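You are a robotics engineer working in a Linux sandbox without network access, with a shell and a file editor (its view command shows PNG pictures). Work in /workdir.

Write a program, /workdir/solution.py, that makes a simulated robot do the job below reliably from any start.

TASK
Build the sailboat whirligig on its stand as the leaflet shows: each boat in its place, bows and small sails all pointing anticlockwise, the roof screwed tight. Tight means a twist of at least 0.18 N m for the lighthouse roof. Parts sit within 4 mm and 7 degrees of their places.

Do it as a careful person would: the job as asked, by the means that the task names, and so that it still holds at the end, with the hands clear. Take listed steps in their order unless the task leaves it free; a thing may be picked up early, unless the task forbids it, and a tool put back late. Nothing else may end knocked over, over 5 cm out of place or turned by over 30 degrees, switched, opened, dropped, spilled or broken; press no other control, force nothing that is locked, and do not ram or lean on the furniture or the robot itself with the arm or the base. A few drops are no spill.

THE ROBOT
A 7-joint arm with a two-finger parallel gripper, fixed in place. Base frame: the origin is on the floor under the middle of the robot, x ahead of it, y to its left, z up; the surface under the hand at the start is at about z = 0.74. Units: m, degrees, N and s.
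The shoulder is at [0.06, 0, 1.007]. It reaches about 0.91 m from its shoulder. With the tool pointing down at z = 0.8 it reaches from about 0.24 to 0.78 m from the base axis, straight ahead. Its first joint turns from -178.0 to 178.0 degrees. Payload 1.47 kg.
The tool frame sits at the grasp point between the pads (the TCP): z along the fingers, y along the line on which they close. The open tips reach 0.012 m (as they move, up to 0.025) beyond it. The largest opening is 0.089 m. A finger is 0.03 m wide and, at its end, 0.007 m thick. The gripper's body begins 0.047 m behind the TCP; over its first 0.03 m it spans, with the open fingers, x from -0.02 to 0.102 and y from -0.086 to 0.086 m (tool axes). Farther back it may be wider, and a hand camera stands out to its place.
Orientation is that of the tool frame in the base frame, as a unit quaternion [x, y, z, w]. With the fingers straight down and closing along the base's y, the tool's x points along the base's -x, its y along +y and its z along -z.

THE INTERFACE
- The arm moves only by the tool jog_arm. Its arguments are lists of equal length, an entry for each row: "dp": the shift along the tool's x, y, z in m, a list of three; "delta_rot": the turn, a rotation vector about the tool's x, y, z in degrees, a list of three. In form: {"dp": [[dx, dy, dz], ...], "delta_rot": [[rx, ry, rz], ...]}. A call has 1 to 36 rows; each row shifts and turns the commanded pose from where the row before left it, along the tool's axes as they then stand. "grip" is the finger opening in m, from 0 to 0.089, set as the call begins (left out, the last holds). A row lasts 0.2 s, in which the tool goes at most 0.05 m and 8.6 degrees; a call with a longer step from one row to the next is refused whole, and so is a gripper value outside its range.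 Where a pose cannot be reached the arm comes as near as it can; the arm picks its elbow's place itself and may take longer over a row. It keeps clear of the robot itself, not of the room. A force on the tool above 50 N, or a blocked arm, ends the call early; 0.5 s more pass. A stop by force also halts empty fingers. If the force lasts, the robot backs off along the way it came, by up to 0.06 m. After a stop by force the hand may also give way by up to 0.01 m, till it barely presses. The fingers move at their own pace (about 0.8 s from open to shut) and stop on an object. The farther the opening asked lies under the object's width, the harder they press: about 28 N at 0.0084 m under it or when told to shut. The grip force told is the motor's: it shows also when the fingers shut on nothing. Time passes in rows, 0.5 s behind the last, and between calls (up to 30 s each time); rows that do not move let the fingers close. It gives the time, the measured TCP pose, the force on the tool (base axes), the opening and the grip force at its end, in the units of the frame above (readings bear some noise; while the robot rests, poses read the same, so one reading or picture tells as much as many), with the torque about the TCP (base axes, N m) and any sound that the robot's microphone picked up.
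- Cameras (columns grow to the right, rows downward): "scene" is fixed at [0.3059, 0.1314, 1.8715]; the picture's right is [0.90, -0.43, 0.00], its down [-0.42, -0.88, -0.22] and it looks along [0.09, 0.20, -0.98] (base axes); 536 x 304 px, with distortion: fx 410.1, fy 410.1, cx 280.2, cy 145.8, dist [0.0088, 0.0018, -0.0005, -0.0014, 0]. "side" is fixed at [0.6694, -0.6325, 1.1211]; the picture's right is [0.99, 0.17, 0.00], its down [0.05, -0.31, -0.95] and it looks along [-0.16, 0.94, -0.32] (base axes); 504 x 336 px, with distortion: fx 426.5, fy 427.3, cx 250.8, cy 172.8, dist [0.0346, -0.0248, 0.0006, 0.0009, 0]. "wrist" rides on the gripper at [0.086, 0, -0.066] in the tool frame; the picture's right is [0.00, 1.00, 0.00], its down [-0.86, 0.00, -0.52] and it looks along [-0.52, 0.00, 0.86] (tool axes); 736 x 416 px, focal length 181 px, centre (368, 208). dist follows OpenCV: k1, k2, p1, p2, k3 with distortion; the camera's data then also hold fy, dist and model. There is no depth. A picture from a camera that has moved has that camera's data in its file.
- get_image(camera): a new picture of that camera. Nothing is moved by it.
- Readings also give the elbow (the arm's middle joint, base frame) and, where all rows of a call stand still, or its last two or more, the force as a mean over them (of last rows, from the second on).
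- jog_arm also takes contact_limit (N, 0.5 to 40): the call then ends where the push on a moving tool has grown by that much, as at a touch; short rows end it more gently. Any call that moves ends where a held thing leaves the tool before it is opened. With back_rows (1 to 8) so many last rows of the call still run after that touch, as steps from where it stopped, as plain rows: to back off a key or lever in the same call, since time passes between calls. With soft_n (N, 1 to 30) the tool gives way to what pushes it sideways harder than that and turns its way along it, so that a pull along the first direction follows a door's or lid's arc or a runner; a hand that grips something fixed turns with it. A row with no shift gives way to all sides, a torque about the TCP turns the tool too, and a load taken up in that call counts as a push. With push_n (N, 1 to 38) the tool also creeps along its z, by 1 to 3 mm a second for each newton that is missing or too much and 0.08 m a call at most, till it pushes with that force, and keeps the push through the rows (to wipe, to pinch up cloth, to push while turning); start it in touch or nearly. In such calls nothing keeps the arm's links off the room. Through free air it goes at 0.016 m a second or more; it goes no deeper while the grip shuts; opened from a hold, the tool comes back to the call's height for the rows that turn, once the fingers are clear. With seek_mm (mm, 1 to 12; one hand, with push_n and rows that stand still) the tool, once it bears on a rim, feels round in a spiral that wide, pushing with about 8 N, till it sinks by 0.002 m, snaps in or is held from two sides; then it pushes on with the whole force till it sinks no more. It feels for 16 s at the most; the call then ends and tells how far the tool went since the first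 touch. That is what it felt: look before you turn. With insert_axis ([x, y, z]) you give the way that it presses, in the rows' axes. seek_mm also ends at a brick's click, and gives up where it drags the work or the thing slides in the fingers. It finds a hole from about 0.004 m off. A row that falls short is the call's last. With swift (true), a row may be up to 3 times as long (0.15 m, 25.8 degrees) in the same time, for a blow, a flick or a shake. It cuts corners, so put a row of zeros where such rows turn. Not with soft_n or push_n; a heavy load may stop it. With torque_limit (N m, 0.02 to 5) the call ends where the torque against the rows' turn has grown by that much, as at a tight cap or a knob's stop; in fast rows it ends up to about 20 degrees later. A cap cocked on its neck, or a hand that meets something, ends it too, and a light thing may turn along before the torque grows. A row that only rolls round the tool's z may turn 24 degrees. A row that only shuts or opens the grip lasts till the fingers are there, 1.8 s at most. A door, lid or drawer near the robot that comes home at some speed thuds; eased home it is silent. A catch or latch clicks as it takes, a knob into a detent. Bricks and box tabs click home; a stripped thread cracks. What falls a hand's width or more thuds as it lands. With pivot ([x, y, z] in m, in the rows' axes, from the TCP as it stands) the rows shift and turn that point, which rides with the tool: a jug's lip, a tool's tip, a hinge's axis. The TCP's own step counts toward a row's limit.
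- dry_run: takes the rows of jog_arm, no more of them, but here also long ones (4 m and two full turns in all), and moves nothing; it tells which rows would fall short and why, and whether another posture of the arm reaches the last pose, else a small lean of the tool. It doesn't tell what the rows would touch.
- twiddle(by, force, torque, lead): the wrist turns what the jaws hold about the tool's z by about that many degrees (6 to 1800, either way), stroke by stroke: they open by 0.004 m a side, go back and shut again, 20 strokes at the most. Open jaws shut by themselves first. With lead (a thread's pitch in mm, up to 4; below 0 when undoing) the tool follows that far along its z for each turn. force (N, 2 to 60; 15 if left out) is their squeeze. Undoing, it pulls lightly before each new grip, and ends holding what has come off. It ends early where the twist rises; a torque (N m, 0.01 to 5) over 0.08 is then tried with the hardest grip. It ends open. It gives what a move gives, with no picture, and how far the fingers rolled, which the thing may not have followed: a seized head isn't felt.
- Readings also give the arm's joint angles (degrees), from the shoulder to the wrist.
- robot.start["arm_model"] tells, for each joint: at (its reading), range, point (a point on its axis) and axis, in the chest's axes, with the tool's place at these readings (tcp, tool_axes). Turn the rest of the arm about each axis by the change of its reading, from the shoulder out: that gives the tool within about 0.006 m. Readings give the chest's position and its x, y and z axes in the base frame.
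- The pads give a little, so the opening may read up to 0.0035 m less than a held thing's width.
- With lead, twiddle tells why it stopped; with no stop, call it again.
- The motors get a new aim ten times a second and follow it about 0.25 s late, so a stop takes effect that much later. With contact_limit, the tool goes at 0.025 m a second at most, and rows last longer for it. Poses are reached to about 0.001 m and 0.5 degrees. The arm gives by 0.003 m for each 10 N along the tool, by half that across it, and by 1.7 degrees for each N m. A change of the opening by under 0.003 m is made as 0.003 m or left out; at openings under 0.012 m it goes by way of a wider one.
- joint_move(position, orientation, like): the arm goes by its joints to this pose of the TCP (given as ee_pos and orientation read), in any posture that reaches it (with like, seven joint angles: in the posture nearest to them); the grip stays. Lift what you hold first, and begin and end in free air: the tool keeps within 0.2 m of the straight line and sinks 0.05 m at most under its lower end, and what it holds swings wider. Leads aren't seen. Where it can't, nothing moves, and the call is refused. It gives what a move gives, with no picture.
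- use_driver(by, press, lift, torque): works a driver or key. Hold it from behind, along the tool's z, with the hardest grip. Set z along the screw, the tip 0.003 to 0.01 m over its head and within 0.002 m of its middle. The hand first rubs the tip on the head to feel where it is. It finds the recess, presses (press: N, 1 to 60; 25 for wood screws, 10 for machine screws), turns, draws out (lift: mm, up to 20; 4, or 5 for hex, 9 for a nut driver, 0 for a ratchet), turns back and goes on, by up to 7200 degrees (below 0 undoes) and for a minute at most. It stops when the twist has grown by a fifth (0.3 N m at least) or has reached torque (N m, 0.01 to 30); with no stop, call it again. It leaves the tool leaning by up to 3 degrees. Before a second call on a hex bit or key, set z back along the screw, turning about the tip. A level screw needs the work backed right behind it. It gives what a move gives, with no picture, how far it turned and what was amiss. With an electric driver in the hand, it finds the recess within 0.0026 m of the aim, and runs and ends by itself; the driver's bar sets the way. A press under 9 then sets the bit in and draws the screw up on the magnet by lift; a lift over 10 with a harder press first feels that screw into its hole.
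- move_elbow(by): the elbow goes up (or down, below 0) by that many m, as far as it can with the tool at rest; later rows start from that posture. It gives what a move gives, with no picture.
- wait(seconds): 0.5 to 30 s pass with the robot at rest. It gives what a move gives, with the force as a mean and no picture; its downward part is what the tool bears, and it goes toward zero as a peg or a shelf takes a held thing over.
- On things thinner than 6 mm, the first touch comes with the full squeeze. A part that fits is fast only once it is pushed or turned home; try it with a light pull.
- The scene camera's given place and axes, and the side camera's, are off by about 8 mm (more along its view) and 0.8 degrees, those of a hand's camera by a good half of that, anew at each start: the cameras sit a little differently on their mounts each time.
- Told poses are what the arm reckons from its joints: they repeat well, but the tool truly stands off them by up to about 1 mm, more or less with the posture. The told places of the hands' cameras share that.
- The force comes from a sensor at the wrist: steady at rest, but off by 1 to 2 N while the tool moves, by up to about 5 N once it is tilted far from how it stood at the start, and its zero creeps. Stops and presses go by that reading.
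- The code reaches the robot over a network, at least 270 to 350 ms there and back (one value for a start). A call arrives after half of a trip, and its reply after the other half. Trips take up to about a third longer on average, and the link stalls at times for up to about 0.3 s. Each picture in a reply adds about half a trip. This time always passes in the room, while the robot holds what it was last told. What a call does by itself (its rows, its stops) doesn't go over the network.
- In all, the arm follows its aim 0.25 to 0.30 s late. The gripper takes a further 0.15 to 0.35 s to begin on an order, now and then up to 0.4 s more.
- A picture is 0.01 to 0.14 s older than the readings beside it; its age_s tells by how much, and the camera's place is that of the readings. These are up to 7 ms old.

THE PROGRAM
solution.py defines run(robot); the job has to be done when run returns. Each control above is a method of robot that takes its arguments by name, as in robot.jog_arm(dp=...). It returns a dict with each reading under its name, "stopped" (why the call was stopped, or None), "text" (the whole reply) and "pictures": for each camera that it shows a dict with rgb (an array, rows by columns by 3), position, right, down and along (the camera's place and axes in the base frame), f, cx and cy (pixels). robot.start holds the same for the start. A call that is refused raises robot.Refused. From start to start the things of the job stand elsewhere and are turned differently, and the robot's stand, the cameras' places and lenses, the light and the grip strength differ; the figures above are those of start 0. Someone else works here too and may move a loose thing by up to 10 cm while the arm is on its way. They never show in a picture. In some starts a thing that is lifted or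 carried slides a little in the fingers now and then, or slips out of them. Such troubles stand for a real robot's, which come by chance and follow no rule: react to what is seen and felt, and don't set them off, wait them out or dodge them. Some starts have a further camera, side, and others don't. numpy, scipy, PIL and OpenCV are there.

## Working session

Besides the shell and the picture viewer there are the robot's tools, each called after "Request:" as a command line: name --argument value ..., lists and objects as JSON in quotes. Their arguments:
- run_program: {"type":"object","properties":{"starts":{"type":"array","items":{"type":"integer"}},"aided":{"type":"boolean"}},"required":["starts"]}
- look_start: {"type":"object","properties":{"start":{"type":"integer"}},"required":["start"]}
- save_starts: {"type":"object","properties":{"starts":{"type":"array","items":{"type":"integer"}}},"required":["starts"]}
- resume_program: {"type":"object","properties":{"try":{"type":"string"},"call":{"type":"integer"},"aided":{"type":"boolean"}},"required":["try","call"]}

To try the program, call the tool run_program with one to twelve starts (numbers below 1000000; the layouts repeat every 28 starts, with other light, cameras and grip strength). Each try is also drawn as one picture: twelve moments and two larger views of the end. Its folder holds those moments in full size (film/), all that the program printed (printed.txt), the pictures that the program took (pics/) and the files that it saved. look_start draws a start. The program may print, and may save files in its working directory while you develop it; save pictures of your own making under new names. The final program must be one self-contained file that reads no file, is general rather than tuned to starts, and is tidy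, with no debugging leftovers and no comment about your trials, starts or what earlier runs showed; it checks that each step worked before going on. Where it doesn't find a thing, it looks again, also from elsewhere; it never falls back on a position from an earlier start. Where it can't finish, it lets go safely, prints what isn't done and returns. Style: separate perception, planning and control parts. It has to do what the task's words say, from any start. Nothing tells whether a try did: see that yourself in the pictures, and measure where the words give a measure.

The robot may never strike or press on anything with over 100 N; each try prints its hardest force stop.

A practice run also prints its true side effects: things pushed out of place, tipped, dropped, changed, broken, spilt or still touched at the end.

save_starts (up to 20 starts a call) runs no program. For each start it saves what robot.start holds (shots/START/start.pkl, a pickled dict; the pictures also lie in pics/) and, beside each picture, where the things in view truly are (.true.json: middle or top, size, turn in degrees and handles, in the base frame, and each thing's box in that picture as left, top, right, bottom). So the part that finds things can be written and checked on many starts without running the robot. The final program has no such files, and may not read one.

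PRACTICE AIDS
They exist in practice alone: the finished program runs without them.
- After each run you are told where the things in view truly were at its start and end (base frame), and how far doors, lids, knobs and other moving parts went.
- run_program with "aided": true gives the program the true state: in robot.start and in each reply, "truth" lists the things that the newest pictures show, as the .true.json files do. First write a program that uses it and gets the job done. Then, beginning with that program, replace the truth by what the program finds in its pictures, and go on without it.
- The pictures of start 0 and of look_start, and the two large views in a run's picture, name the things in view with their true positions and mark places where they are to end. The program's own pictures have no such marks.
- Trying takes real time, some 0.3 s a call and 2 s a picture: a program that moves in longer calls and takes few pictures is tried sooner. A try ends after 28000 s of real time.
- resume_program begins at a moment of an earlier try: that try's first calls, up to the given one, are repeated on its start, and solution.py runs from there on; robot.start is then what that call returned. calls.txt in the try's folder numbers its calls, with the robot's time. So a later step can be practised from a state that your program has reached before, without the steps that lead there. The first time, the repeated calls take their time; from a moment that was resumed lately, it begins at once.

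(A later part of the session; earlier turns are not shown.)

```bash
cd /workdir; cat src/45_plan.py src/40_kin.py
```

```text
def wrist_turn(tool):
    return wrap(untilted_heading(tool) - bearing(tool[:3, 3]))


def arc(start, end):
    """Poses from start to end that swing round the shoulder and never wind the wrist up."""
    def numbers(tool):
        direction = bearing(tool[:3, 3])
        lean = lean_of(turn("z", -direction) @ tool)
        return np.r_[direction, radius(tool[:3, 3]), tool[2, 3], wrist_turn(tool), lean]

    first, change = numbers(start), numbers(end) - numbers(start)
    length = np.linalg.norm([np.radians(change[0]) * 0.6, change[1], change[2]])
    count = int(max(length / 0.04, (abs(change[3]) + np.degrees(np.linalg.norm(change[4:]))) / 12)) + 1
    return [polar(*row[:3]) @ twist(np.r_[row[4:], 0, 0, 0]) @ turn("z", row[3]) @ FINGERS_DOWN
            for row in first + np.linspace(0, 1, count + 1)[1:, None] * change]


def box_distance(boxes, pose, points, far=0.04):
    """The distance from boxes (given in the frame pose) to the nearest of the points, far at most."""
    local = apply(inverse(pose), points)
    local = local[((local > boxes[:, 0].min(0) - far) & (local < boxes[:, 1].max(0) + far)).all(1)]
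    outside = np.maximum(np.maximum(boxes[:, None, 0] - local, local - boxes[:, None, 1]), 0)
    return np.sqrt(np.einsum("ijk,ijk->ij", outside, outside).min(initial=far ** 2))


def lowest_point(boxes, pose):
    return pose[2, 3] + (boxes * pose[2, :3]).min(1).sum(1).min()


def hand_on(frame, width, tilt):
    """The tool's pose for a grip, leaning by tilt; the tips' low corner then takes the grip's place."""
    half_finger, angle = 15 * MM, np.radians(tilt)
    ahead = 0.85 * half_finger * np.cos(angle) * np.clip(tilt / 30, -1, 1)
    return (frame @ shift(ahead, 0, half_finger * abs(np.sin(angle))) @ turn("y", -tilt)
            @ FINGERS_DOWN @ shift(z=-fingertip(width)))


def room_below(grip, pose):
    """For a part at a pose: how far past the grip's point the tips can go before they meet the table."""
    return apply(pose, grip.point)[2] - TABLE_Z - 0.7 * MM - (grip.width / 2 + 14 * MM) * abs(pose[2, :3] @ grip.axis)


def grip_frame(grip, pose):
    """For a part at a pose: a frame in it with y along the grip, z upward and its origin where the tips go."""
    ahead = unit(np.cross(grip.axis, pose[2, :3]))
    axes = np.column_stack([ahead, grip.axis, np.cross(ahead, grip.axis)])
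    return make_pose(axes, grip.point) @ shift(z=-min(grip.depth, room_below(grip, pose)))


def lean_cost(degrees):
    return abs(degrees) / 30 + (degrees / 35) ** 2


def release_pose(kind, hold, width):
    """How a held part is let go over the origin: as near to upright as the hand allows, or a sail flat."""
    axis = unit(np.cross(UP, hold[:3, 2]) + 1e-6 * hold[:3, 1])
    by_its_edges = abs(hold[0, 1]) > 0.7
    for lean in np.radians(range(0, 180, 5) if kind is not SAIL else (90, 0) if by_its_edges else (0, 90)):
        pose = twist(np.r_[lean * axis, 0, 0, 0])
        pose = shift(*-apply(pose, kind.shape.middle)[:2], -kind.shape.bottom(pose)) @ pose
        fall = max(0.7 * MM - lowest_point(hand_boxes(width + 10 * MM), pose @ hold), 0)
        if tilt_of(pose @ hold) > 124 and fall < 0.02:
            break
    return shift(z=fall) @ pose


@dataclass
class Grasp:
    """How a part is taken up: by which grip, the tool's pose, and the opening on the way in."""
    cost: float = np.inf
    grip: Grip = None
    tool: np.ndarray = None
    opening: float = 0.0


def cheaper(first, second):
    return second if second.cost < first.cost else first


class Planner:
    """Chooses grasps, places and routes that the arm can reach and that touch nothing."""

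    HOVER = 0.06
    WIDEST = 0.088
    WRIST_LIMIT = 160
    TILTS = (0, 10, -10, 20, -20, 28, -28, 35, -35, 42, 48, 55)

    def __init__(self, kinematics, scene):
        self.kinematics, self.scene = kinematics, scene

    def obstacles(self, *ignored):
        standing = [body for body in self.scene.without(*ignored) if not body.held]
        return np.vstack([self.scene.clutter] + [body.skin for body in standing])

    def clearance(self, tool, opening, points, held=None):
        """The room round the hand, the forearm and what is held; -1 if the pose can't be had."""
        boxes = hand_boxes(opening)
        room = box_distance(boxes, tool, points)
        if held:
            slides = (0.0, SAIL_SLIDE) if held.kind is SAIL else (0.0,)
            room = min(room, *(held.shape.distance(tool @ shift(z=slide) @ held.pose, points) for slide in slides))
        if room < MM or lowest_point(boxes, tool) < TABLE_Z + 0.5 * MM:
            return -1.0
        angles = self.kinematics.solve(tool)
        if angles is None:
            return -1.0
        forearm = self.kinematics.forearm(angles)
        return min(room, cdist(points[points[:, 2] > forearm[:, 2].min() - 0.1], forearm).min(initial=1.0) - 0.06)

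    def access(self, tool, opening, points, rises):
        """What it costs to bring the hand straight down to a pose; infinite if it can't be done."""
        room = np.inf
        for rise in rises:
            room = min(room, self.clearance(shift(z=rise) @ tool, opening, points))
            if room < 1.5 * MM:
                return np.inf
        roll, bend, spin = self.kinematics.solve(shift(z=rises[0]) @ tool)[4:]
        if abs(spin) > self.WRIST_LIMIT:
            return np.inf
        strain = (max(abs(roll) - 70, 0) + max(10 - bend, 0)) / 12
        return strain + max(0.0, 8 - room / MM) / 2 + abs(wrist_turn(tool)) / 150

    def cheapest(self, tools, cost_of):
        """The tool pose of least cost, trying those first that turn the wrist least."""
        best = np.inf, None
        for tool in sorted(tools, key=lambda tool: abs(wrist_turn(tool))):
            if abs(wrist_turn(tool)) / 150 >= best[0]:
                break
            best = min(best, (cost_of(tool), tool), key=itemgetter(0))
        return best

    def holds(self, body, grips):
        """The ways to hold a part as it lies, cheapest first: cost, grip and the tool in the part's frame."""
        found = []
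        level = [grip for grip in grips if abs(body.pose[2, :3] @ grip.axis) < 0.4
                 and not (grip.deep and room_below(grip, body.pose) < grip.depth - MM)]
        for grip, tilt in product(level, self.TILTS):
            if abs(tilt) <= grip.tilt:
                for yaw in (0, 180) if len(lookalikes(body)) < 3 else (0,):
                    hold = hand_on(grip_frame(grip, body.pose) @ turn("z", yaw), grip.width, tilt)
                    if box_distance(hand_boxes(grip.width + 10 * MM), hold, body.shape.skin) > 1.5 * MM:
                        cost = grip.cost + lean_cost(tilt) + lean_cost(180 - tilt_of(hold)) + 0.3 * (tilt < 0)
                        found.append((cost, grip, hold))
        return sorted(found, key=itemgetter(0))

    def grasp(self, body, grip, hold):
        """The best way in to a part with a given hold, with the jaws as wide as there is room for."""
        best, points = Grasp(), self.obstacles()
        for spare, least_cost in ((18 * MM, 0), (10 * MM, 1.5), (5 * MM, 2.7)):
            opening = min(grip.width + spare, self.WIDEST)
            if least_cost < best.cost:
                cost, tool = self.cheapest([pose @ hold for pose in lookalikes(body)],
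                                           lambda tool: self.access(tool, opening, points, (0, self.HOVER, 0.03)))
                best = cheaper(best, Grasp(cost, grip, tool, opening))
        return best

    def best_grasp(self, body, grips, further_cost=lambda grip, hold: 0.0, slant=180):
        """The best grasp of a part that leans by slant at most, counting what it costs afterwards; or None."""
        best = Grasp()
        for cost, grip, hold in self.holds(body, grips):
            if cost < best.cost:
                cost += further_cost(grip, hold) if 179 - tilt_of(hold) < slant else np.inf
            if cost < best.cost:
                grasp = self.grasp(body, grip, hold)
                grasp.cost += cost
                best = cheaper(best, grasp)
        return best if best.grip else None

    def placing(self, poses, depth, hold, width, points):
        """The best of the tool poses that bring a held part down to one of the poses."""
        rises = max(depth - 0.04, 0), max(depth + 0.025, self.HOVER)
        return self.cheapest([pose @ hold for pose in poses],
                             lambda tool: self.access(tool, width + 10 * MM, points, rises))

    def way_out(self, body):
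        """The shift away from the stand after which a part can be lifted straight up; mostly nil."""
        points, outward = self.obstacles(body), unit((body.middle - self.scene.the(STAND).middle) * (1, 1, 0))
        for step in np.arange(0, 0.2, 0.02)[:, None] * outward:
            poses = [shift(*step + rise * UP) @ body.pose for rise in (0.025, 0.045, self.HOVER)]
            if min(body.shape.distance(pose, points) for pose in poses) > MM:
                return step
        return np.zeros(3)

    def fitting(self, body, joint):
        """The best grasp for lifting a part straight up and fitting it at a joint, or None."""
        if self.way_out(body).any():
            return None
        points, seats = self.obstacles(body), self.scene.seats(joint)
        return self.best_grasp(body, [grip for grip in body.kind.grips if not grip.makeshift],
                               lambda grip, hold: self.placing(seats, joint.depth, hold, grip.width, points)[0],
                               body.kind.slant)

    def parking(self, body):
        """The best grasp for bringing a part to where it is easier to take up, or None.

        A sail goes into the rack, or else is laid across it; other parts end nearer to upright.
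        """
        def further_cost(grip, hold):
            tilt = tilt_of(release_pose(body.kind, hold, grip.width))
            return tilt / 5 + (0 if tilt < max(tilt_of(body.pose) - 50, 30) else 20)

        racking = (self.fitting(body, joint) for joint in self.free_slots() if body.kind is SAIL)
        return next(filter(None, racking), None) or self.best_grasp(body, body.kind.grips, further_cost)

    def dragging(self, body):
        """For a part that no grasp gets at: where the shut tips press on it and where they drag it to; or None."""
        points, skin, start = self.obstacles(body), body.skin, body.pose

        def gain(step):
            rooms = [body.shape.distance(shift(*share * step) @ start, points, 0.1) for share in (0.2, 0.5, 1)]
            body.pose = shift(*step) @ start
            goal, freed = body.middle, min(rooms) > 0 and bool(self.best_grasp(body, body.kind.grips))
            body.pose = start
            offshore = max(0.04 - inland(self.scene.ground, goal), 0)
            return np.dot(rooms, (5, 2, 1)) + 0.3 * freed - abs(radius(goal) - 0.5) - 5 * offshore

        steps = sorted((length * turn("z", yaw)[:3, 0] for length, yaw in product((0.06, 0.11), range(0, 360, 30))),
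                       key=gain, reverse=True)
        spots = np.random.default_rng(0).choice(skin, 12)
        tops = [max(skin[near], key=itemgetter(2)) for near in cdist(spots[:, :2], skin[:, :2]) < 0.015]
        tops.sort(key=lambda top: np.linalg.norm(top - skin.mean(0)))
        for step, tilt, top, yaw in product(steps[:8], (0, 20, 35, 48), tops, (0, 45, -45, 90, -90, 135, -135, 180)):
            tool = hand_on(upright(*top, bearing(top) + yaw), 0.0, tilt)
            if all(self.clearance(shift(*share * step + rise * UP) @ tool, 0.0, points) > 5 * MM
                   for rise, share in product((0, 0.03, self.HOVER), (0, 0.5, 1))):
                return tool, step
        return None

    def squaring(self, body):
        """The best grasp for squaring a part on its seat, or None."""
        return self.best_grasp(body, [grip for grip in body.kind.grips if grip.axis[2] == 0])

    def free_spot(self, width, near):
        """The tool's pose for putting the held part on bare table, in easy reach and clear of the whirligig."""
        body, points, stand = self.scene.held, self.obstacles(), self.scene.the(STAND)
        hold, corners = inverse(body.pose), body.shape.boxes.reshape(-1, 3)
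        rest = release_pose(body.kind, hold, width)
        spots = [polar(direction, distance, TABLE_Z)
                 for direction, distance in product(range(-70, 110, 5), np.arange(0.36, 0.65, 0.04))]
        spots = sorted((spot for spot in spots if inland(self.scene.ground, spot[:2, 3]) > 0.03),
                       key=lambda spot: gap(spot, near))
        yaws = range(0, 360, 15)
        if (body.kind in HULLS and tilt_of(rest) < 20) or (body.kind is not SAIL and tilt_of(rest) > 45):
            # Laid crosswise, it can be taken either way round afterwards.
            yaws = [yaw for yaw in yaws if 45 <= (yaw + untilted_heading(rest @ hold)) % 180 <= 135]
        for (sweep, room, choices), spot in product(((0.21, 0.03, 4), (0.21, 0.01, 1), (0.0, 0.01, 1)), spots):
            poses = [pose for pose in (spot @ turn("z", yaw) @ rest for yaw in yaws)
                     if gap(spot, stand.pose) > sweep + body.shape.extent / 2
                     and min(inland(self.scene.table, point) for point in apply(pose, corners)) > room
                     and body.shape.distance(pose, points) > room]
            tool = self.placing(poses, 0.035, hold, width, points)[1] if len(poses) >= choices else None
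            if tool is not None:
                return tool
        return None

    def perch(self, width):
        """The tool's pose for laying the held sail across the rack, or None.

        Its flag is too thin to be gripped on the table. Jutting out over the rack's edge, it can be.
        """
        rack, hold = self.scene.the(RACK), inverse(self.scene.held.pose)
        rest, others, points = release_pose(SAIL, hold, width), self.obstacles(rack), self.obstacles()
        best = np.inf, None
        for x, yaw in product(np.linspace(-0.105, 0.105, 7), range(0, 360, 15)):
            sail = Body(SAIL, rack.pose @ upright(x, 0, RACK_TOP - TABLE_Z, yaw) @ rest)
            if tilt_of(rest) > 45 and SAIL.shape.distance(sail.pose, others) > 0.01:
                cost = self.access(sail.pose @ hold, width + 10 * MM, points, (0, self.HOVER))
                if cost < best[0] and (grasp := self.best_grasp(sail, [FLAG_GRIP], slant=SAIL.slant)):
                    best = min(best, (cost + grasp.cost, sail.pose @ hold), key=itemgetter(0))
        return best[1]

    def free_slots(self):
        """The joints of the rack that hold no sail, the nearest to the robot first."""
        free = [joint for joint in RACK_JOINTS if not self.scene.at(joint)]
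        return sorted(free, key=lambda joint: radius(self.scene.seat(joint)[:3, 3]))

    def free_slot(self, width):
        """A joint of the rack to which the held sail can be brought, or None."""
        hold, points = inverse(self.scene.held.pose), self.obstacles()
        return next((joint for joint in self.free_slots() if 179 - tilt_of(hold) < SAIL.slant
                     and self.placing(self.scene.seats(joint), joint.depth, hold, width, points)[0] < np.inf), None)

    def cross_heading(self):
        """The heading for the teal arm that keeps the pegs in reach and the boats clear of other things."""
        stand = self.scene.the(STAND)
        skins = [body.skin for body in self.scene.without(stand) if body.kind not in (BRASS_DISC, TEAL_ARM)]
        boat = np.vstack([np.linspace((0, 0, 0), (140, 0, 0), 15), np.linspace((122, -45, 0), (122, 67, 0), 12)]) * MM

        def cost(yaw):
            boats = [apply(upright(*stand.pose[:3, 3], yaw + quarter), boat) for quarter in range(0, 360, 90)]
            reach = np.array([radius(points[-5]) for points in boats])
            total = (np.maximum(np.maximum(reach - 0.67, 0.31 - reach), 0) ** 2).sum() / 0.03 ** 2
            for skin in skins:
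                away = cdist(np.vstack(boats)[:, :2], skin[:, :2]).min()
                total += max(0, 1 - away / 0.06) * (10 if skin[:, 2].max() > TABLE_Z + 0.06 else 1)
            return total

        return min(bearing(stand.pose[:3, 3]) + np.arange(-45, 45, 5), key=cost)

    def in_the_way(self):
        """The parts that lie where they couldn't be taken up once the cross is on."""
        stand, blocked = self.scene.the(STAND), []
        poses = {body: body.pose for body in self.scene.bodies}
        for yaw in (-4, 4):
            stand.pose = poses[stand] @ turn("z", yaw)
            for joint in ROD_JOINTS + HULL_JOINTS:
                if body := self.scene.the(joint.kind):
                    near = gap(body.pose, stand.pose) < 0.2 + body.shape.extent
                    if near and joint not in ROD_JOINTS[:2] and body not in blocked and not self.fitting(body, joint):
                        blocked.append(body)
                    body.pose = self.scene.seat(joint)
            for body, pose in poses.items():
                body.pose = pose
        return blocked

    def next_sail(self, joints):
        """The joint and the sail to bring together next: the hardest pair of the easiest pairing."""
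        sails, no_way = self.scene.spare_sails(), 100
        grasps = [[self.fitting(sail, joint) for joint in joints] for sail in sails]
        costs = np.array([[grasp.cost if grasp else no_way for grasp in row] for row in grasps])
        row, column = max(zip(*linear_sum_assignment(costs)), key=lambda pair: costs[pair] % no_way)
        return joints[column], sails[row]

    def viewpoint(self, tool, opening, aside, back=0.03):
        """A free pose near the given one, set aside and back so that the camera sees past the fingers."""
        points = self.obstacles()
        for rise, share in product((0.025, 0.055, 0.09, 0.13, 0.18, 0.24), (1, 0)):
            poses = [self.within_reach(shift(z=rise) @ tool @ shift(-share * back, side)) for side in (aside, -aside)]
            rooms = [self.clearance(pose, opening, points, self.scene.held) for pose in poses]
            if max(rooms) > 8 * MM:
                break
        return poses[np.argmax(rooms)]

    def clear_height(self, tool, opening, room):
        """How far above a pose the hand first has so much room round it."""
        boxes, points = hand_boxes(opening), self.obstacles()
        return next((rise for rise in np.arange(0, 0.2, MM)
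                     if box_distance(boxes, shift(z=rise) @ tool, points) > room), 0.2)

    def within_reach(self, tool):
        """The pose itself, or the nearest one at that height that the arm reaches."""
        wrist = apply(tool, (0, 0, -0.2))
        inward = unit((SHOULDER - wrist) * (1, 1, 0)) * np.sign(radius(wrist) - 0.42)
        for step in np.arange(0, 0.6, 0.01):
            if self.kinematics.solve(shift(*step * inward) @ tool) is not None:
                return shift(*step * inward) @ tool
        return tool

    def climb(self, tool, height):
        """Poses that lead up to a height, as straight as the arm's reach allows."""
        count = int(np.ceil(max(height - tool[2, 3], 0) / 0.03))
        return [self.within_reach(shift(z=rise) @ tool) for rise in np.linspace(0, height - tool[2, 3], count + 1)[1:]]

    def route(self, start, end, opening):
        """Poses that lead from start to end: up, round and down, no higher than is needed; or None."""
        points, held = self.obstacles(), self.scene.held

        def room(poses):
            return min((self.clearance(tool, opening, points, held) for tool in poses), default=1.0)

        best, wanted = (-np.inf, None), min(0.025, abs(room([start])) - MM, room([end]) - MM)
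        for height in np.arange(max(start[2, 3], end[2, 3]), 1.2, 0.025):
            up, down = [start] + self.climb(start, height), self.climb(end, height)[::-1] + [end]
            over = [self.within_reach(tool) for tool in arc(up[-1], down[0])[:-1]]
            spare = min(room(over[1:-1]) - 0.025, room(up[1:] + over[:1] + over[-1:] + down) - wanted)
            best = max(best, (spare, up[1:] + up[-1:] + over + down[:1] + down), key=itemgetter(0))
            if spare >= 0:
                break
        return best[1] if best[0] > -0.5 and wanted > 0 else None


# ======================================================================================
# Planning
# ======================================================================================

class Kinematics:
    """The arm's joints, from the model that the robot gives at the start."""

    LOW = np.array([-170, -40, -60, 40, -110, -90, -172])
    HIGH = np.array([170, 110, 60, 166, 110, 170, 172])
    EASE = np.array([1, 1, 0.15, 1, 1, 1, 1])

    def __init__(self, start):
        model = start["arm_model"]
        chest = make_pose(np.array(start["chest axes"]).T, start["chest position"])
        self.zero = np.array(model["at"])
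        self.points = apply(chest, model["point"])
        self.axes = unit(np.array(model["axis"]) @ chest[:3, :3].T)
        tool_axes = Rotation.from_matrix(np.array(model["tool_axes"]).T).as_matrix()
        self.tool = chest @ make_pose(tool_axes, model["tcp"])

    def forward(self, angles):
        """The tool's pose, and a point and the direction of each joint's axis."""
        turns = Rotation.from_rotvec(self.axes * np.radians(angles - self.zero)[:, None]).as_matrix()
        moved, points, axes = np.eye(4), [], []
        for point, axis, rotation in zip(self.points, self.axes, turns):
            points.append(apply(moved, point))
            axes.append(moved[:3, :3] @ axis)
            moved = moved @ make_pose(rotation, point - rotation @ point)
        return moved @ self.tool, np.array(points), np.array(axes)

    def forearm(self, angles):
        """Points along the core of the forearm and the wrist, which bulges along its hinge."""
        _, points, axes = self.forward(angles)
        corners = points[4] + np.array([(-0.34, 0), (-0.16, 0), (-0.06, -0.04), (0, -0.04), (0, 0.035)]) @ axes[4:6]
        return np.linspace(corners, [*corners[1:], points[6]], 6).reshape(-1, 3)

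    def solve(self, pose):
        """Joint angles with the elbow up that reach the pose well within the limits, or None."""
        direction = bearing(pose[:3, 3])
        angles = np.array([direction, 20, 0, 100, 0, 50, wrap(direction - untilted_heading(pose))])
        last = np.inf
        for count in range(40):
            tool, points, axes = self.forward(angles)
            miss = np.r_[pose[:3, 3] - tool[:3, 3],
                         0.25 * Rotation.from_matrix(pose[:3, :3] @ tool[:3, :3].T).as_rotvec()]
            size = np.linalg.norm(miss)
            if size < 0.5 * MM:
                return angles
            if count > 6 and size > 0.93 * last:
                break
            last = size
            rates = np.vstack([np.cross(axes, tool[:3, 3] - points).T, 0.25 * axes.T]) * self.EASE
            step = self.EASE * np.degrees(rates.T @ np.linalg.solve(rates @ rates.T + 1e-4 * np.eye(6), miss))
            angles = np.clip(angles + step * min(1, 25 / np.abs(step).max()), self.LOW, self.HIGH)
        return None


def lean_of(tool):
    """The rotation vector (radians, base axes) that takes a plumb tool to this one's slant."""
    axis = np.cross(-UP, tool[:3, 2])
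    return unit(axis) * np.arctan2(np.linalg.norm(axis), -tool[2, 2])


def untilted_heading(tool):
    return heading(twist(np.r_[-lean_of(tool), 0, 0, 0]) @ tool)
```

```bash
cd /workdir; cat src/60_job.py
```

```text
# ======================================================================================
# The job
# ======================================================================================

def survey_pose(direction, distance, height=1.08, tilt=25):
    return polar(direction, distance, height) @ turn("y", -tilt) @ FINGERS_DOWN


CLEAR_HEIGHT = 1.13
REST_POSES = [survey_pose(direction, 0.42, CLEAR_HEIGHT, 0) for direction in range(-50, 100, 20)]
SURVEY_ROUNDS = [
    [survey_pose(direction, 0.42) for direction in (-50, -15, 20, 55, 90)]
    + [survey_pose(direction, 0.68) for direction in (85, 59, 33, 7, -19, -45)],
    [survey_pose(direction, 0.55, 1.06, 10) for direction in range(-60, 110, 20)]
    + [survey_pose(direction, 0.74, 1.06, 35) for direction in range(98, -70, -26)],
]


class Builder:
    """Carries out the leaflet's steps, and checks each by eye or by feel."""

    TRIES = 4
    PATIENCE = 12           # how often a step is begun before it is given up
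    TIGHT = 0.3             # N m, with room to spare over what the task asks
    SCREWED_DOWN = -3 * MM  # a tight roof sits at least so much lower than a loose one

    def __init__(self, robot):
        self.arm, self.scene = Arm(robot), Scene()
        self.kinematics = Kinematics(robot.start)
        self.planner = Planner(self.kinematics, self.scene)
        self.width = 0.0
        self.calibrated = self.roof_tight = False

    # ---- Getting about

    def travel(self, goal):
        """Goes to a pose. Turns that could flip the wrist are made by the joints, high up."""
        leaning = min(tilt_of(self.arm.tool), tilt_of(goal)) < 140
        if self.arm.contorted or (leaning and has_moved(self.arm.tool, goal, 0.2, 20)):
            self.take_up_posture(self.planner.within_reach(shift(z=CLEAR_HEIGHT - goal[2, 3]) @ goal))
        route = self.planner.route(self.arm.tool, goal, self.arm.opening)
        if not route:
            raise Trouble("there is no clear way for the hand")
        self.arm.move(route)
        self.arm.raise_elbow()

    def back_off(self, height):
        self.arm.move(self.planner.climb(self.arm.tool, self.arm.tool[2, 3] + height), step=0.02)

    def take_up_posture(self, *poses):
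        """Lifts the hand above everything and goes by the joints to one of the poses, or else to a rest pose."""
        with suppress(Trouble):
            self.back_off(CLEAR_HEIGHT - self.arm.tool[2, 3])
        for pose in [*poses, *sorted(REST_POSES, key=lambda pose: gap(pose, self.arm.tool))]:
            angles = self.kinematics.solve(pose)
            if angles is not None and self.arm.set_posture(pose, angles):
                return

    def retreat(self):
        """Takes the hand up and away from the work: by a planned way if there is one, else straight up."""
        with suppress(Trouble):
            self.back_off(Planner.HOVER)
            self.travel(min(REST_POSES, key=lambda pose: gap(pose, self.arm.tool)))
        self.take_up_posture()

    # ---- Looking

    def look_from(self, pose):
        self.travel(self.planner.within_reach(pose))
        return self.arm.look()

    def look_round(self, point, height):
        """Views of a point from all sides."""
        above = upright(*point[:2], height, bearing(point))
        poses = [above @ turn("z", yaw) @ FINGERS_DOWN for yaw in (-135, -45, 45, 135)]
        return [self.look_from(self.planner.viewpoint(pose, self.arm.opening, 0.0, -0.03)) for pose in poses]

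    def survey(self, find_parts):
        """Looks the table over until find_parts has found all that was missing; gives the views."""
        self.arm.set_jaws(Planner.WIDEST)
        views = []
        for poses in SURVEY_ROUNDS:
            views += [self.look_from(pose) for pose in poses]
            self.arm.camera.grey = table_grey(views)
            find_parts(views)
            if not self.scene.missing():
                break
        return views

    def get_bearings(self):
        """Finds the parts and the table, and how the camera sits from close looks at the stand."""
        self.scene.bodies.clear()
        self.arm.camera = HandCamera()
        views = self.survey(self.scene.take_stock)
        if not self.scene.calibrate(self.look_round(self.part(STAND).middle, 0.945), views):
            raise Trouble("the stand isn't where it was")
        if not self.scene.the(RACK):
            raise Trouble("the rack of sails is nowhere to be seen")
        self.scene.map_table(views)
        self.calibrated = True

    def study(self, kind, points):
        """Looks at points from all sides till a part is plain to see; gives the likeliest part, or None."""
        merit, best = 0.5, None
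        for point in points:
            found = self.scene.make_out(kind, point, self.look_round(point, point[2] + 0.11))
            merit, best = max((merit, best), found, key=itemgetter(0))
            if merit > 0.62:
                break
        if best:
            self.scene.add(best)
        return best

    def examine(self, body):
        """Finds out anew how a part lies; gives it."""
        self.scene.forget(body)
        if not (found := self.study(body.kind, [body.middle])):
            raise Trouble(f"the {body.kind.name} isn't where it was")
        return found

    def track_down(self, views):
        """Checks on all that was known, and follows up where missing parts may have got to."""
        self.scene.review(views)
        for kind in self.scene.missing():
            if kind.grips:
                self.study(kind, self.scene.leads(kind, views))

    def part(self, kind):
        if not self.scene.the(kind):
            raise Trouble(f"the {kind.name} is nowhere to be seen")
        return self.scene.the(kind)

    # ---- Handling a part

    def reach_for(self, body, grasp):
        """Brings the open jaws round a part; tells False, with the hand above, if it has been moved."""
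        before, hold = body.pose, inverse(body.pose) @ grasp.tool
        self.arm.set_jaws(grasp.opening)
        if not (self.scene.sight(body, [self.look_from(shift(z=Planner.HOVER) @ grasp.tool)]) or body.tumbled):
            self.scene.forget(body)
            raise Trouble(f"the {body.kind.name} isn't where it was")
        if has_moved(before, body.pose):
            return False
        before = body.pose
        self.arm.move([shift(z=Planner.HOVER) @ before @ hold])
        if self.arm.feel(before @ hold):
            self.scene.forget(body)
            raise Trouble(f"the hand touched something on its way to the {body.kind.name}")
        if (self.scene.sight(body, [self.arm.look()]) or body.tumbled) and not has_moved(before, body.pose, 4 * MM):
            return True
        self.arm.rise(Planner.HOVER)
        return False

    def shut_on(self, grip):
        self.width = grip.width
        self.arm.set_jaws(max(grip.width - 12 * MM, 0.0))

    def take(self, body, choose_grasp):
        """Picks a part up with the grasp that choose_grasp gives; tells False if it gives none."""
        for _ in range(self.TRIES):
            grasp, before = choose_grasp(), body.pose
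            if not grasp:
                return False
            if self.reach_for(body, grasp):
                break
        else:
            self.scene.forget(body)
            raise Trouble(f"the {body.kind.name} is seen at another place each time")
        way_out, in_doubt = self.planner.way_out(body), grasp.grip.makeshift or body.tumbled
        if body.kind is SAIL and room_below(grasp.grip, before) < 3 * MM:
            self.arm.feel(shift(z=-5 * MM) @ self.arm.tool, 2, MM)      # it lies flat: the tips must reach the table
        self.shut_on(grasp.grip)
        seen = self.scene.seize(body, self.arm.look(), inverse(before) @ grasp.tool)
        if self.arm.jaws_empty or not -4 * MM < self.arm.opening - self.width < 8 * MM or not (seen or in_doubt):
            self.arm.set_jaws(grasp.opening)
            self.scene.forget(body, self.arm.tool)
            raise Trouble(f"the jaws didn't shut well on the {body.kind.name}")
        self.width = max(self.width, self.arm.opening)
        if way_out.any():
            self.arm.rise(5 * MM)
            self.arm.feel(shift(*way_out) @ self.arm.tool)
        self.back_off(Planner.HOVER)
        return True

    def open_jaws(self):
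        """Opens the jaws a little and lifts the hand off the part; a finger beneath it is drawn out first."""
        self.arm.set_jaws(self.width + 10 * MM)
        if abs(self.arm.tool[2, 1]) > 0.3:
            self.arm.move([self.arm.tool @ shift(z=-0.03)], step=0.01)
        self.back_off(self.planner.clear_height(self.arm.tool, self.arm.opening, 0.02))

    def let_go(self, pose, joint=None):
        """Lets the held part come to rest at a pose."""
        body = self.scene.held
        body.pose, body.held, body.joint = pose, False, joint
        self.open_jaws()

    def set_down(self):
        """Puts the held part on the nearest free spot (a sail on the rack), or else right below the hand."""
        body = self.scene.held
        spot, level = self.planner.perch(self.width) if body.kind is SAIL else None, RACK_TOP
        if spot is None:
            spot, level = self.planner.free_spot(self.width, self.arm.tool), TABLE_Z
        if spot is not None:
            self.travel(shift(z=Planner.HOVER) @ spot)
        bottom = body.shape.bottom(self.arm.tool @ body.pose)
        tips = lowest_point(hand_boxes(self.width + 10 * MM), self.arm.tool)
        down = shift(z=level - bottom) @ self.arm.tool
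        self.arm.lower(down[2, 3] + max(bottom - tips, -5 * MM))
        pose = down @ body.pose
        self.let_go(upright(*pose[:2, 3], TABLE_Z, heading(pose)) if tilt_of(pose) < 5 else pose)

    def put_away(self):
        """Puts the held part where it is easy to take up again."""
        slot = self.planner.free_slot(self.width) if self.scene.held.kind is SAIL else None
        if slot:
            self.insert(slot)
        else:
            self.set_down()

    def relocate(self, body):
        """Moves a part to where it is easy to take up; gives it as it lies then."""
        if self.take(body, lambda: self.planner.parking(body)):
            self.put_away()
            return self.examine(body) if body.tumbled else body
        self.drag(body)
        return self.examine(body)

    def drag(self, body):
        """Draws a part out into the open with the fingertips."""
        if not (plan := self.planner.dragging(body)):
            self.scene.forget(body)
            raise Trouble(f"the {body.kind.name} can't be got at where it lies")
        tool, step = plan
        self.arm.set_jaws(0.0)
        self.travel(shift(z=Planner.HOVER) @ tool)
        self.arm.drag(tool, step)
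        body.pose = shift(*step) @ body.pose
        self.back_off(Planner.HOVER)

    def fetch(self, body, joint):
        """Takes a part up so that it can be fitted, by way of a better place if need be."""
        if body.tumbled:
            body = self.examine(body)
        for _ in range(self.TRIES + 1):
            if self.take(body, lambda: self.planner.fitting(body, joint)):
                return
            body = self.relocate(body)
        raise Trouble(f"the {body.kind.name} can't be brought to its place")

    def gauge(self, mouth):
        """Touches the held sail's foot down beside a slot. Seen edge on, it doesn't show how far it has slid."""
        beside = mouth @ shift(y=9 * MM) @ inverse(self.scene.held.pose)
        above = shift(z=SAIL_SLIDE + 0.01) @ beside
        self.arm.move([above])
        if not self.arm.feel(shift(z=-0.012) @ beside, 3, 2 * MM):
            raise Trouble("the sail's foot isn't felt beside the slot")
        slide = self.arm.tool[2, 3] - beside[2, 3]
        self.scene.slide_held(slide)
        self.arm.move([shift(z=max(slide, 0)) @ above])

    def line_up(self, joint):
        """Looks at the held part and its seat from close by; gives the pose that the part is to take."""
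        body = self.scene.held
        for _ in range(self.TRIES):
            before, held = self.scene.seat(joint), body.pose
            tool = self.planner.placing(self.scene.seats(joint), joint.depth, inverse(held),
                                        self.width, self.planner.obstacles())[1]
            if tool is None:
                raise Trouble(f"the {body.kind.name} can't be fitted the way it is held")
            view = self.look_from(self.planner.viewpoint(shift(z=joint.depth) @ tool, self.arm.opening, 0.035))
            seat = self.scene.sight_seat(joint, [view])
            if seat is None:
                raise Trouble(f"the {joint.base.name} isn't where it was")
            if has_moved(before, self.scene.seat(joint)):
                continue
            seat = seat @ inverse(before) @ tool @ held
            if body.kind is SAIL:
                self.gauge(shift(z=joint.depth) @ seat)
            if not self.scene.sight_held(view):
                raise Trouble(f"the {body.kind.name} isn't seen between the fingers")
            if not has_moved(held, body.pose):
                return seat
        raise Trouble(f"the {joint.base.name} is seen at another place each time")

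    def insert(self, joint):
        """Brings the held part down onto its seat, or as near as the hand can go, and lets go."""
        body, seat = self.scene.held, self.line_up(joint)
        seated = seat @ inverse(body.pose)
        mouth = shift(z=joint.depth) @ seated
        self.arm.move([shift(z=0.02) @ mouth, shift(z=0.02) @ mouth, shift(z=6 * MM) @ mouth], step=0.02)
        self.arm.work_down(seated[2, 3] + self.planner.clear_height(seated, self.width + 10 * MM, MM))
        if self.arm.tool[2, 3] > mouth[2, 3] - min(joint.depth / 2, 7 * MM):
            raise Trouble(f"the {body.kind.name} didn't go onto the {joint.base.name}")
        self.let_go(self.scene.seat(joint) if joint.base is STAND else seat, joint)

    def height_on_seat(self, body, allowed):
        """How far a fitted part stands above its seat. If a first look shows more than allowed, it looks all round."""
        def measure(views):
            self.scene.sight(self.scene.foundation(body), views)
            return self.scene.sight_mounted(body, views)

        height = None
        if gap(self.arm.tool, body.pose) < 0.06:
            height = measure([self.look_from(self.planner.viewpoint(self.arm.tool, self.arm.opening, 0.06))])
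        if height is None or height > allowed:
            height = measure(self.look_round(body.middle, body.middle[2] + 0.11))
        if height is None:
            self.scene.forget(body)
            raise Trouble(f"the {body.kind.name} isn't seen on its seat")
        return height

    def square(self, body, height):
        """Shuts the jaws on a part that stands proud of its seat, which squares it, and works it down."""
        seat = body.pose
        body.pose = shift(z=height) @ seat
        grasp = self.planner.squaring(body)
        body.pose = seat
        if grasp:
            self.arm.set_jaws(grasp.opening)
            self.travel(shift(z=Planner.HOVER) @ grasp.tool)
            if not self.arm.feel(grasp.tool):
                self.shut_on(grasp.grip)
                self.arm.work_down(grasp.tool[2, 3] - min(height, 15 * MM))
            self.open_jaws()

    # ---- The steps

    def make_room(self):
        """Settles how the cross is to stand, and moves parts away that it would cover."""
        stand = self.part(STAND)
        stand.pose = upright(*stand.pose[:3, 3], self.planner.cross_heading())
        for body in self.planner.in_the_way():
            self.relocate(body)

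    def mount(self, joint, part=None):
        """Fits a part at a joint unless it is there already, and sees that it has gone home."""
        if not self.scene.at(joint):
            self.fetch(part or self.part(joint.kind), joint)
            self.insert(joint)
        body = self.scene.at(joint)
        for _ in range(self.TRIES):
            height = 0.0 if body.checked else self.height_on_seat(body, Scene.HOME)
            if height < Scene.HOME:
                body.checked = True
                return
            self.square(body, height)
        raise Trouble(f"the {body.kind.name} hasn't gone all the way down")

    def screw_roof(self):
        roof, grip = self.part(ROOF), ROOF.grips[0]
        above = upright(*roof.pose[:3, 3], bearing(roof.pose[:3, 3]))
        tool = above @ hand_on(grip_frame(grip, above), grip.width, 0)
        self.arm.set_jaws(grip.width + 12 * MM)
        self.travel(shift(z=0.04) @ tool)
        self.arm.feel(tool)
        for _ in range(8):
            tight = self.arm.screw(self.TIGHT)
            self.arm.move([shift(z=max(self.arm.tool[2, 3] - tool[2, 3], -4 * MM)) @ tool])
            if tight:
                break
        self.arm.rise(0.05)
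        if not tight or self.height_on_seat(roof, self.SCREWED_DOWN) > self.SCREWED_DOWN:
            raise Trouble("the roof isn't screwed down")
        roof.pose, self.roof_tight = shift(z=-5 * MM) @ roof.pose, True

    def mount_sails(self):
        for joint in filter(self.scene.at, SAIL_JOINTS):
            self.mount(joint)
        while joints := [joint for joint in SAIL_JOINTS if not self.scene.at(joint)]:
            if not self.scene.spare_sails():
                raise Trouble("a sail is nowhere to be seen")
            self.mount(*self.planner.next_sail(joints))

    def assemble(self):
        """Carries out all steps that are still open, in the leaflet's order, and looks the result over."""
        for joint in ROD_JOINTS:
            if joint.kind is TEAL_ARM and not self.scene.at(joint):
                self.make_room()
            self.mount(joint)
        if not self.roof_tight:
            self.screw_roof()
        for joint in HULL_JOINTS:
            self.mount(joint)
        self.mount_sails()
        self.scene.review(self.look_round(self.part(STAND).middle, 1.0))
        if self.open_steps():
            raise Trouble("a part is no longer seen in its place")

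    def open_steps(self):
        steps = [f"{joint.kind.name} on the {joint.base.name}" for joint in LEAFLET_JOINTS
                 if not (self.scene.at(joint) and self.scene.at(joint).checked)]
        return steps + ["screwing the roof tight"] * (not self.roof_tight)

    def withdraw(self):
        """Puts down whatever the hand holds and takes it up and away from the work."""
        for put_down in (self.put_away, self.set_down, None):
            self.arm.rest()
            if self.scene.held and self.arm.jaws_empty:
                self.scene.forget(self.scene.held, self.arm.tool)
            self.retreat()
            if not (self.scene.held and put_down):
                return
            with suppress(Trouble):
                put_down()

    def build(self):
        """Builds the whirligig. After trouble it looks the table over anew and goes on from there."""
        failures = Counter()
        while max(failures.values(), default=0) < self.PATIENCE:
            try:
                if failures:
                    self.withdraw()
                else:
                    self.take_up_posture()
                if self.calibrated:
                    self.survey(self.track_down)
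                else:
                    self.get_bearings()
                self.assemble()
                break
            except Trouble as trouble:
                print(f"Trouble: {trouble}.")
                failures[len(self.open_steps())] += 1
        with suppress(Trouble):
            self.withdraw()


def run(robot):
    builder = Builder(robot)
    builder.build()
    for step in builder.open_steps():
        print(f"Not done: {step}.")
```

```bash
cd /workdir; cat src/50_arm.py src/20_fit.py
```

```text
# ======================================================================================
# Control
# ======================================================================================

def hexagonal_grid(spacing, size):
    """Points (x, y) round the origin."""
    return [spacing * np.array([i + j / 2, j * np.sqrt(3) / 2]) for i, j in product(range(-size, size + 1), repeat=2)]


class Arm:
    """Moves the hand and reads its senses. Each move starts from the pose last read."""

    MAX_ROWS = 36

    def __init__(self, robot):
        self.robot, self.camera = robot, HandCamera()
        self._read(robot.start)
        self.opening_asked = self.opening

    def _read(self, reply):
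        self.tool = make_pose(Rotation.from_quat(reply["orientation"]).as_matrix(), reply["ee_pos"])
        self.opening, self.angles = reply["gripper_width"], np.array(reply["joint angles"])
        self.force = np.array(reply["force"])

    def _order(self, control, **arguments):
        """Calls one of the robot's controls; gives the reason if it is stopped."""
        try:
            reply = control(**arguments)
        except self.robot.Refused as refusal:
            raise Trouble(f"the robot refused a move ({refusal})") from refusal
        self._read(reply)
        return reply.get("stopped")

    def look(self):
        view = View(self.robot.get_image(camera="wrist")["pictures"]["wrist"], self.camera, self.opening)
        self.tool = view.tool
        return view

    def _jog(self, poses, step=0.04, pause=1, **options):
        """Goes through the poses in straight lines; gives the reason if it is stopped on the way."""
        rows = []
        for start, end in zip([self.tool] + poses, poses):
            offset, rotation = end[:3, 3] - start[:3, 3], rotation_between(start, end)
            count = int(max(np.linalg.norm(offset) / step, np.linalg.norm(rotation) / 8)) + 1
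            for done in np.arange(count) / count:
                axes = start[:3, :3] @ Rotation.from_rotvec(done * rotation, degrees=True).as_matrix()
                rows.append(np.r_[offset @ axes, rotation] / count)
        rows = np.array(rows + [np.zeros(6)] * pause)
        for chunk in np.array_split(rows, -(-len(rows) // self.MAX_ROWS)):
            stopped = self._order(self.robot.jog_arm, dp=chunk[:, :3].tolist(), delta_rot=chunk[:, 3:].tolist(),
                                  **options)
            if stopped:
                return stopped
        return None

    def move(self, poses, step=0.04):
        """Goes through the poses in free air."""
        stopped = self._jog(poses, step)
        if stopped or (poses and has_moved(self.tool, poses[-1], 0.012, 4)):
            raise Trouble(stopped or "the hand didn't get to where it was sent")

    def rise(self, height):
        self.move([shift(z=height) @ self.tool], step=0.02)

    def feel(self, pose, force=4, step=0.01):
        """Goes to a pose slowly; tells whether it touched something first."""
        stopped = self._jog([pose], step, contact_limit=force)
        if "as was asked" in (stopped or ""):
            return True
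        if stopped or has_moved(self.tool, pose):
            raise Trouble(stopped or "the hand didn't get to where it was sent")
        return False

    def lower(self, height):
        """Goes straight down to a height, the last of the way very gently, unless it touches first."""
        goal = shift(z=height - self.tool[2, 3]) @ self.tool
        if not self.feel(shift(z=0.013) @ goal):
            self.feel(goal, 3, 2 * MM)

    def drag(self, pose, step):
        """Goes down to a pose till the tips press lightly on something, and then sideways by a step."""
        self.lower(pose[2, 3] - 2 * MM)
        pressing = shift(z=-MM) @ self.tool
        self.move([pressing, shift(*step) @ pressing], step=8 * MM)

    def rest(self):
        self._order(self.robot.wait, seconds=1)

    @property
    def jaws_empty(self):
        return self.opening < self.opening_asked + 2 * MM

    def set_jaws(self, opening):
        self.opening_asked = opening
        self._jog([], pause=2, grip=opening)

    def set_posture(self, tool, angles):
        """Goes to a pose by the joints; tells whether it got there."""
        try:
            return not self._order(self.robot.joint_move, position=tool[:3, 3].tolist(), like=angles.tolist(),
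                                   orientation=Rotation.from_matrix(tool[:3, :3]).as_quat().tolist())
        except Trouble:
            return False

    @property
    def contorted(self):
        return abs(self.angles[2]) > 75 or abs(self.angles[4]) > 120

    def raise_elbow(self):
        """Brings the elbow back up if it has wandered to the side."""
        if abs(self.angles[2]) > 30 and self.angles[1] > 12:
            self._order(self.robot.move_elbow, by=0.2)

    def work_down(self, height):
        """Lowers a held part to a height, or as near to it as it will go.

        Where the part rubs, the hand gives way to the push. Where it stands on a ledge, the hand
        taps round the place where it got deepest, and ends there if nothing helps.
        """
        def pose_at(place, level):
            return shift(*place, level - start[2, 3]) @ start

        start, unloaded = self.tool, self.force
        place, deepest, ledge, untried, taps = np.zeros(2), np.zeros(2), np.inf, [], 0
        while self.feel(pose_at(place, height - 1.5 * MM), 3, 2 * MM):
            level, push, taps = self.tool[2, 3], (self.force - unloaded)[:2], taps + 1
            if level < ledge - 2.5 * MM:
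                untried, taps = [step + place for step in hexagonal_grid(0.8 * MM, 6) if step.any()], 0
            if level < ledge - 0.6 * MM:
                deepest, ledge = place, level
            if level < height + 2 * MM or taps > 28:
                return
            if taps == 28:
                place = deepest
            elif np.linalg.norm(push) > 1.2 and taps % 2 == 0:
                place = (self.tool - start)[:2, 3] + (1.4 if taps % 4 else 0.7) * MM * unit(push)
            else:
                place = untried.pop(np.argmin(np.linalg.norm(np.array(untried) - deepest, axis=1)))
            clear = min(level, ledge + 0.6 * MM) + 2 * MM
            self.move([shift(z=clear - level) @ self.tool, pose_at(place, clear)])

    def screw(self, torque):
        """Turns what is between the jaws by one turn at most and unwinds the wrist; tells whether it got tight."""
        wrist = self.angles[6]
        stopped = self._order(self.robot.twiddle, by=360, force=25, torque=torque, lead=1.25)
        self.move([self.tool @ turn("z", share * (wrist - self.angles[6])) for share in (0.5, 1.0)])
        return "torque asked" in (stopped or "")


# ======================================================================================
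# Perception
# ======================================================================================

CAMERA_MOUNT = shift(0.0865, 0, -0.067) @ turn("y", -31.16) @ turn("z", 90)

# How far a fit may turn a body (degrees) and shift it (mm) about and along x, y and z.
ON_TABLE = (0, 0, 5, 8, 8, 0)
ON_SEAT = (0, 0, 2, 1.5, 1.5, 0)
IN_HAND = (1.5, 5, 0, 4, 1.5, 4)
SLIDING = (0, 0, 0, 0, 0.5, 4)
TUMBLED = (8, 8, 8, 6, 6, 6)

# Hue range (degrees), then the saturations and brightnesses (table = 1) at which a match
# is nil and full.
COLOURS = {
    "table": (None, (0.16, 0.08), (0.4, 0.6)),
    "white": (None, (0.33, 0.25), (1.1, 2.1)),
    "canvas": (None, (0.45, 0.35), (1.1, 1.8)),
    "black": (None, (9, 8), (0.95, 0.35)),
    "red": ((-12, 16), (0.25, 0.35), (0.3, 0.5)),
    "orange": ((20, 45), (0.24, 0.32), (0.8, 1.1)),
    "wood": ((18, 45), (0.11, 0.19), (0.8, 1.1)),
    "brass": ((24, 56), (0.1, 0.18), (0.6, 0.8)),
    "yellow": ((35, 62), (0.12, 0.2), (0.7, 1.0)),
    "green": ((95, 128), (0.09, 0.17), (0.25, 0.45)),
    "sea green": ((127, 160), (0.07, 0.15), (0.25, 0.45)),
    "teal": ((163, 198), (0.14, 0.22), (0.25, 0.45)),
    "blue": ((205, 236), (0.2, 0.3), (0.25, 0.45)),
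}


@dataclass(eq=False)
class Body:
    """A thing and its pose (in the tool frame while it is held).

    joint is where it sits, if it isn't loose, and checked tells that it was seen to be home there.
    """
    kind: Kind
    pose: np.ndarray
    held: bool = False
    joint: Joint = None
    checked: bool = False

    @property
    def shape(self):
        return self.kind.shape

    @property
    def middle(self):
        return apply(self.pose, self.shape.middle)

    @property
    def skin(self):
        return apply(self.pose, self.shape.skin)

    @property
    def tumbled(self):
        """Whether it doesn't stand upright, as no loose sail does."""
        return tilt_of(self.pose) > 5 or (self.kind is SAIL and not self.joint)

    def pose_in(self, view):
        return view.tool @ self.pose if self.held else self.pose


class HandCamera:
    """How the camera truly sits, relative to its told pose, and how it shows the table's grey."""

    def __init__(self):
        self.error = np.zeros(6)
        self.correction = np.eye(4)
        self.grey = np.full(3, 110, np.float32)


def ramp(values, nil, full):
    return np.clip((values - nil) / (full - nil), 0, 1)


class View:
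    """One picture of the hand camera."""

    def __init__(self, picture, camera, opening):
        axes = np.column_stack([picture["right"], picture["down"], picture["along"]])
        self.told = make_pose(Rotation.from_matrix(axes).as_matrix(), picture["position"])
        self.tool = self.told @ inverse(CAMERA_MOUNT)
        self.camera, self.hand = camera, hand_shape(round(opening / MM))
        self.focal = picture["f"]
        self.centre = np.array([picture["cx"], picture["cy"]]) - 0.5
        self.image = cv2.GaussianBlur(np.asarray(picture["rgb"], np.float32), (0, 0), 0.6)
        self.size = np.array(self.image.shape[1::-1])

    @property
    def pose(self):
        return self.told @ self.camera.correction

    def project(self, points):
        local = apply(inverse(self.pose), points)
        return self.centre + self.focal * local[..., :2] / np.maximum(local[..., 2:], 1e-3)

    def sample(self, pixels, image):
        return cv2.remap(image, np.asarray(pixels, np.float32), None, cv2.INTER_LINEAR,
                         borderMode=cv2.BORDER_REPLICATE)

    @cached_property
    def tints(self):
        return cv2.split(cv2.cvtColor(self.image / self.camera.grey, cv2.COLOR_RGB2HSV))

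    @lru_cache(maxsize=8)
    def likeness(self, colour):
        """For each pixel, how well it matches one of the COLOURS (or print), from 0 to 1."""
        if colour == "print":
            shade = np.log(self.image.mean(2) + 8)
            return ramp(cv2.GaussianBlur(abs(shade - cv2.GaussianBlur(shade, (0, 0), 2)), (0, 0), 2), 0.02, 0.04)
        hues, saturations, brightnesses = COLOURS[colour]
        hue, saturation, brightness = self.tints
        match = ramp(saturation, *saturations) * ramp(brightness, *brightnesses)
        if hues:
            match *= ramp(abs(wrap(hue - sum(hues) / 2)) - (hues[1] - hues[0]) / 2, 4, -4)
        return match

    def silhouette(self, shape, pose, grow=0):
        """The pixels that a shape covers, grown (or shrunk) by some pixels."""
        mask = np.zeros(self.image.shape[:2], np.uint8)
        for corners in shape.corners:
            if apply(inverse(self.pose) @ pose, corners)[:, 2].max() > 0.02:
                pixels = np.clip(self.project(apply(pose, corners)), -5e4, 5e4)
                cv2.fillConvexPoly(mask, cv2.convexHull((8 * pixels).round().astype(np.int32)), 1, shift=3)
        kernel = np.ones((2 * abs(grow) + 1,) * 2, np.uint8)
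        return (cv2.dilate if grow > 0 else cv2.erode)(mask, kernel) > 0

    @cached_property
    def hand_pixels(self):
        return self.silhouette(self.hand, self.tool, 5)

    @cached_property
    def steepness(self):
        """For each pixel, the cosine between its ray and the plumb line."""
        pixels = np.dstack(np.meshgrid(*map(np.arange, self.size)))
        rays = unit(np.dstack([pixels - self.centre, np.full(pixels.shape[:2], self.focal)]))
        return np.maximum(-rays @ self.told[2, :3], 0).astype(np.float32)

    def free_of(self, others):
        """The pixels that show neither the hand nor any of the others."""
        covered = self.hand_pixels.copy()
        for body in others:
            covered |= self.silhouette(body.shape, body.pose_in(self), 1)
        return ~covered

    def colour_distance(self, colour, others):
        """For each pixel, how far off the nearest one of a colour is; little where others cover it."""
        own = (self.likeness(colour) > 0.3) & ~self.hand_pixels
        for body in others:
            own &= ~self.silhouette(body.shape, body.pose_in(self), 2) | (self.likeness(body.kind.colour) < 0.1)
        distance = cv2.distanceTransform(np.uint8(~own), cv2.DIST_L2, 3)
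        return np.where(self.free_of(others), 6 * np.log1p(distance / 6), np.clip(distance, 1, 3)).astype(np.float32)

    def sees(self, points, others=()):
        """Which points are in the picture and hidden neither by the hand nor by others."""
        pixels, eye = self.project(points), self.pose[:3, 3]
        seen = ((pixels > 4) & (pixels < self.size - 5)).all(-1)
        for shape, pose in [(self.hand, self.tool)] + [(b.shape, b.pose_in(self)) for b in others]:
            back = inverse(pose)
            seen[seen] = ~shape.hides(apply(back, points[seen]), apply(back, eye), 1.2 * MM)
        return seen

    def edges_of(self, body, others=()):
        """The visible edge points of a body: places, pixels, pixel normals and weights."""
        pose = body.pose_in(self)
        eye = apply(inverse(pose), self.pose[:3, 3])
        points, tangents, weights = body.shape.edges_from(eye)
        seen = ~body.shape.hides(points, eye, -0.25 * MM)
        points, tangents = apply(pose, points), tangents @ pose[:3, :3].T
        seen[seen] = self.sees(points[seen], [b for b in others if b is not body])
        points, pixels = points[seen], self.project(points[seen])
        along = unit(self.project(points + 0.5 * MM * tangents[seen]) - pixels)
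        return points, pixels, along[:, ::-1] * (1, -1), weights[seen]

    def find_edges(self, pixels, normals, reach):
        """For each pixel, the offset along its normal to the likeliest edge, and how distinct that is."""
        steps = np.arange(-reach - 2.0, reach + 2.01, 0.5)
        profile = self.sample(pixels[:, None] + steps[:, None] * normals[:, None], self.image)
        slope = np.linalg.norm(profile[:, 2:] - profile[:, :-2], axis=2)
        before, middle, after = slope[:, :-2], slope[:, 1:-1], slope[:, 2:]
        merit = np.sqrt(middle) * np.exp(-0.5 * (steps[2:-2] / (0.6 * reach)) ** 2)
        merit *= (middle >= before) & (middle > after)
        pick = np.arange(len(pixels)), merit.argmax(1)
        bend = np.minimum(before[pick] - 2 * middle[pick] + after[pick], -1e-6)
        offset = steps[2:-2][pick[1]] + np.clip(0.25 * (before[pick] - after[pick]) / bend, -0.5, 0.5)
        return offset, np.clip((middle[pick] - 2.0) / 10.0, 0.0, 1.0) * (merit[pick] > 0)


def fit(bodies, views, others=(), play=ON_TABLE, reaches=(4, 3, 2, 1.5, 1.5), calibrate=False):
    """Moves the bodies (and the camera's mount) until their edges lie on those in the views."""
    camera, everything = views[0].camera, list(bodies) + [b for b in others if b not in bodies]
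    play = np.tile(np.r_[np.radians(play[:3]), np.array(play[3:]) * MM], len(bodies))
    play = np.r_[play, np.r_[np.radians([0.8] * 3), [6 * MM] * 3] * calibrate]
    free, moved = play > 0, np.r_[np.zeros(6 * len(bodies)), camera.error]
    for reach in reaches:
        rows, offsets, weights = [np.zeros((0, len(play)))], [np.zeros(0)], [np.zeros(0)]
        for view, (index, body) in product(views, enumerate(bodies)):
            points, pixels, normals, weight = view.edges_of(body, everything)
            if len(points) < 5:
                continue
            offset, distinct = view.find_edges(pixels, normals, reach)
            local = apply(inverse(view.pose), points)
            pull = np.c_[normals, -(normals * local[:, :2]).sum(1) / local[:, 2]] * view.focal / local[:, 2:]
            frame = (view.tool if body.held else np.eye(4)) @ shift(*body.middle)
            own_pull = pull @ view.pose[:3, :3].T @ frame[:3, :3]
            row = np.zeros((len(points), len(play)))
            row[:, 6 * index:6 * index + 6] = np.c_[np.cross(apply(inverse(frame), points), own_pull), own_pull]
            row[:, -6:] = -np.c_[np.cross(local, pull), pull]
            rows.append(row)
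            offsets.append(offset)
            weights.append(weight * distinct)
        rows, offsets, weights = np.vstack(rows)[:, free], np.concatenate(offsets), np.concatenate(weights)
        step, stiffness = np.zeros(len(play)), 1 / play[free] ** 2
        for scale in (0.6, 0.4, 0.3, 0.3):
            trust = weights / (1 + ((offsets - rows @ step[free]) / (scale * reach)) ** 2) ** 2
            step[free] = np.linalg.solve(rows.T * trust @ rows + np.diag(stiffness),
                                         rows.T @ (trust * offsets) - stiffness * moved[free])
        moved += step
        camera.error, camera.correction = moved[-6:].copy(), twist(moved[-6:])
        for index, body in enumerate(bodies):
            body.pose = about(body.middle, twist(step[6 * index:6 * index + 6])) @ body.pose


def support(body, views, others=()):
    """The share of a body's visible edges that the views bear out (0 if too few are visible)."""
    agreed = total = 0.0
    for view in views:
        points, pixels, normals, weight = view.edges_of(body, others)
        if len(points) >= 5:
            offset, distinct = view.find_edges(pixels, normals, 1.5)
            agreed += (weight * distinct * np.exp(-0.5 * (offset / 0.8) ** 2)).sum()
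            total += weight.sum()
    return agreed / max(total, 15.0)
```

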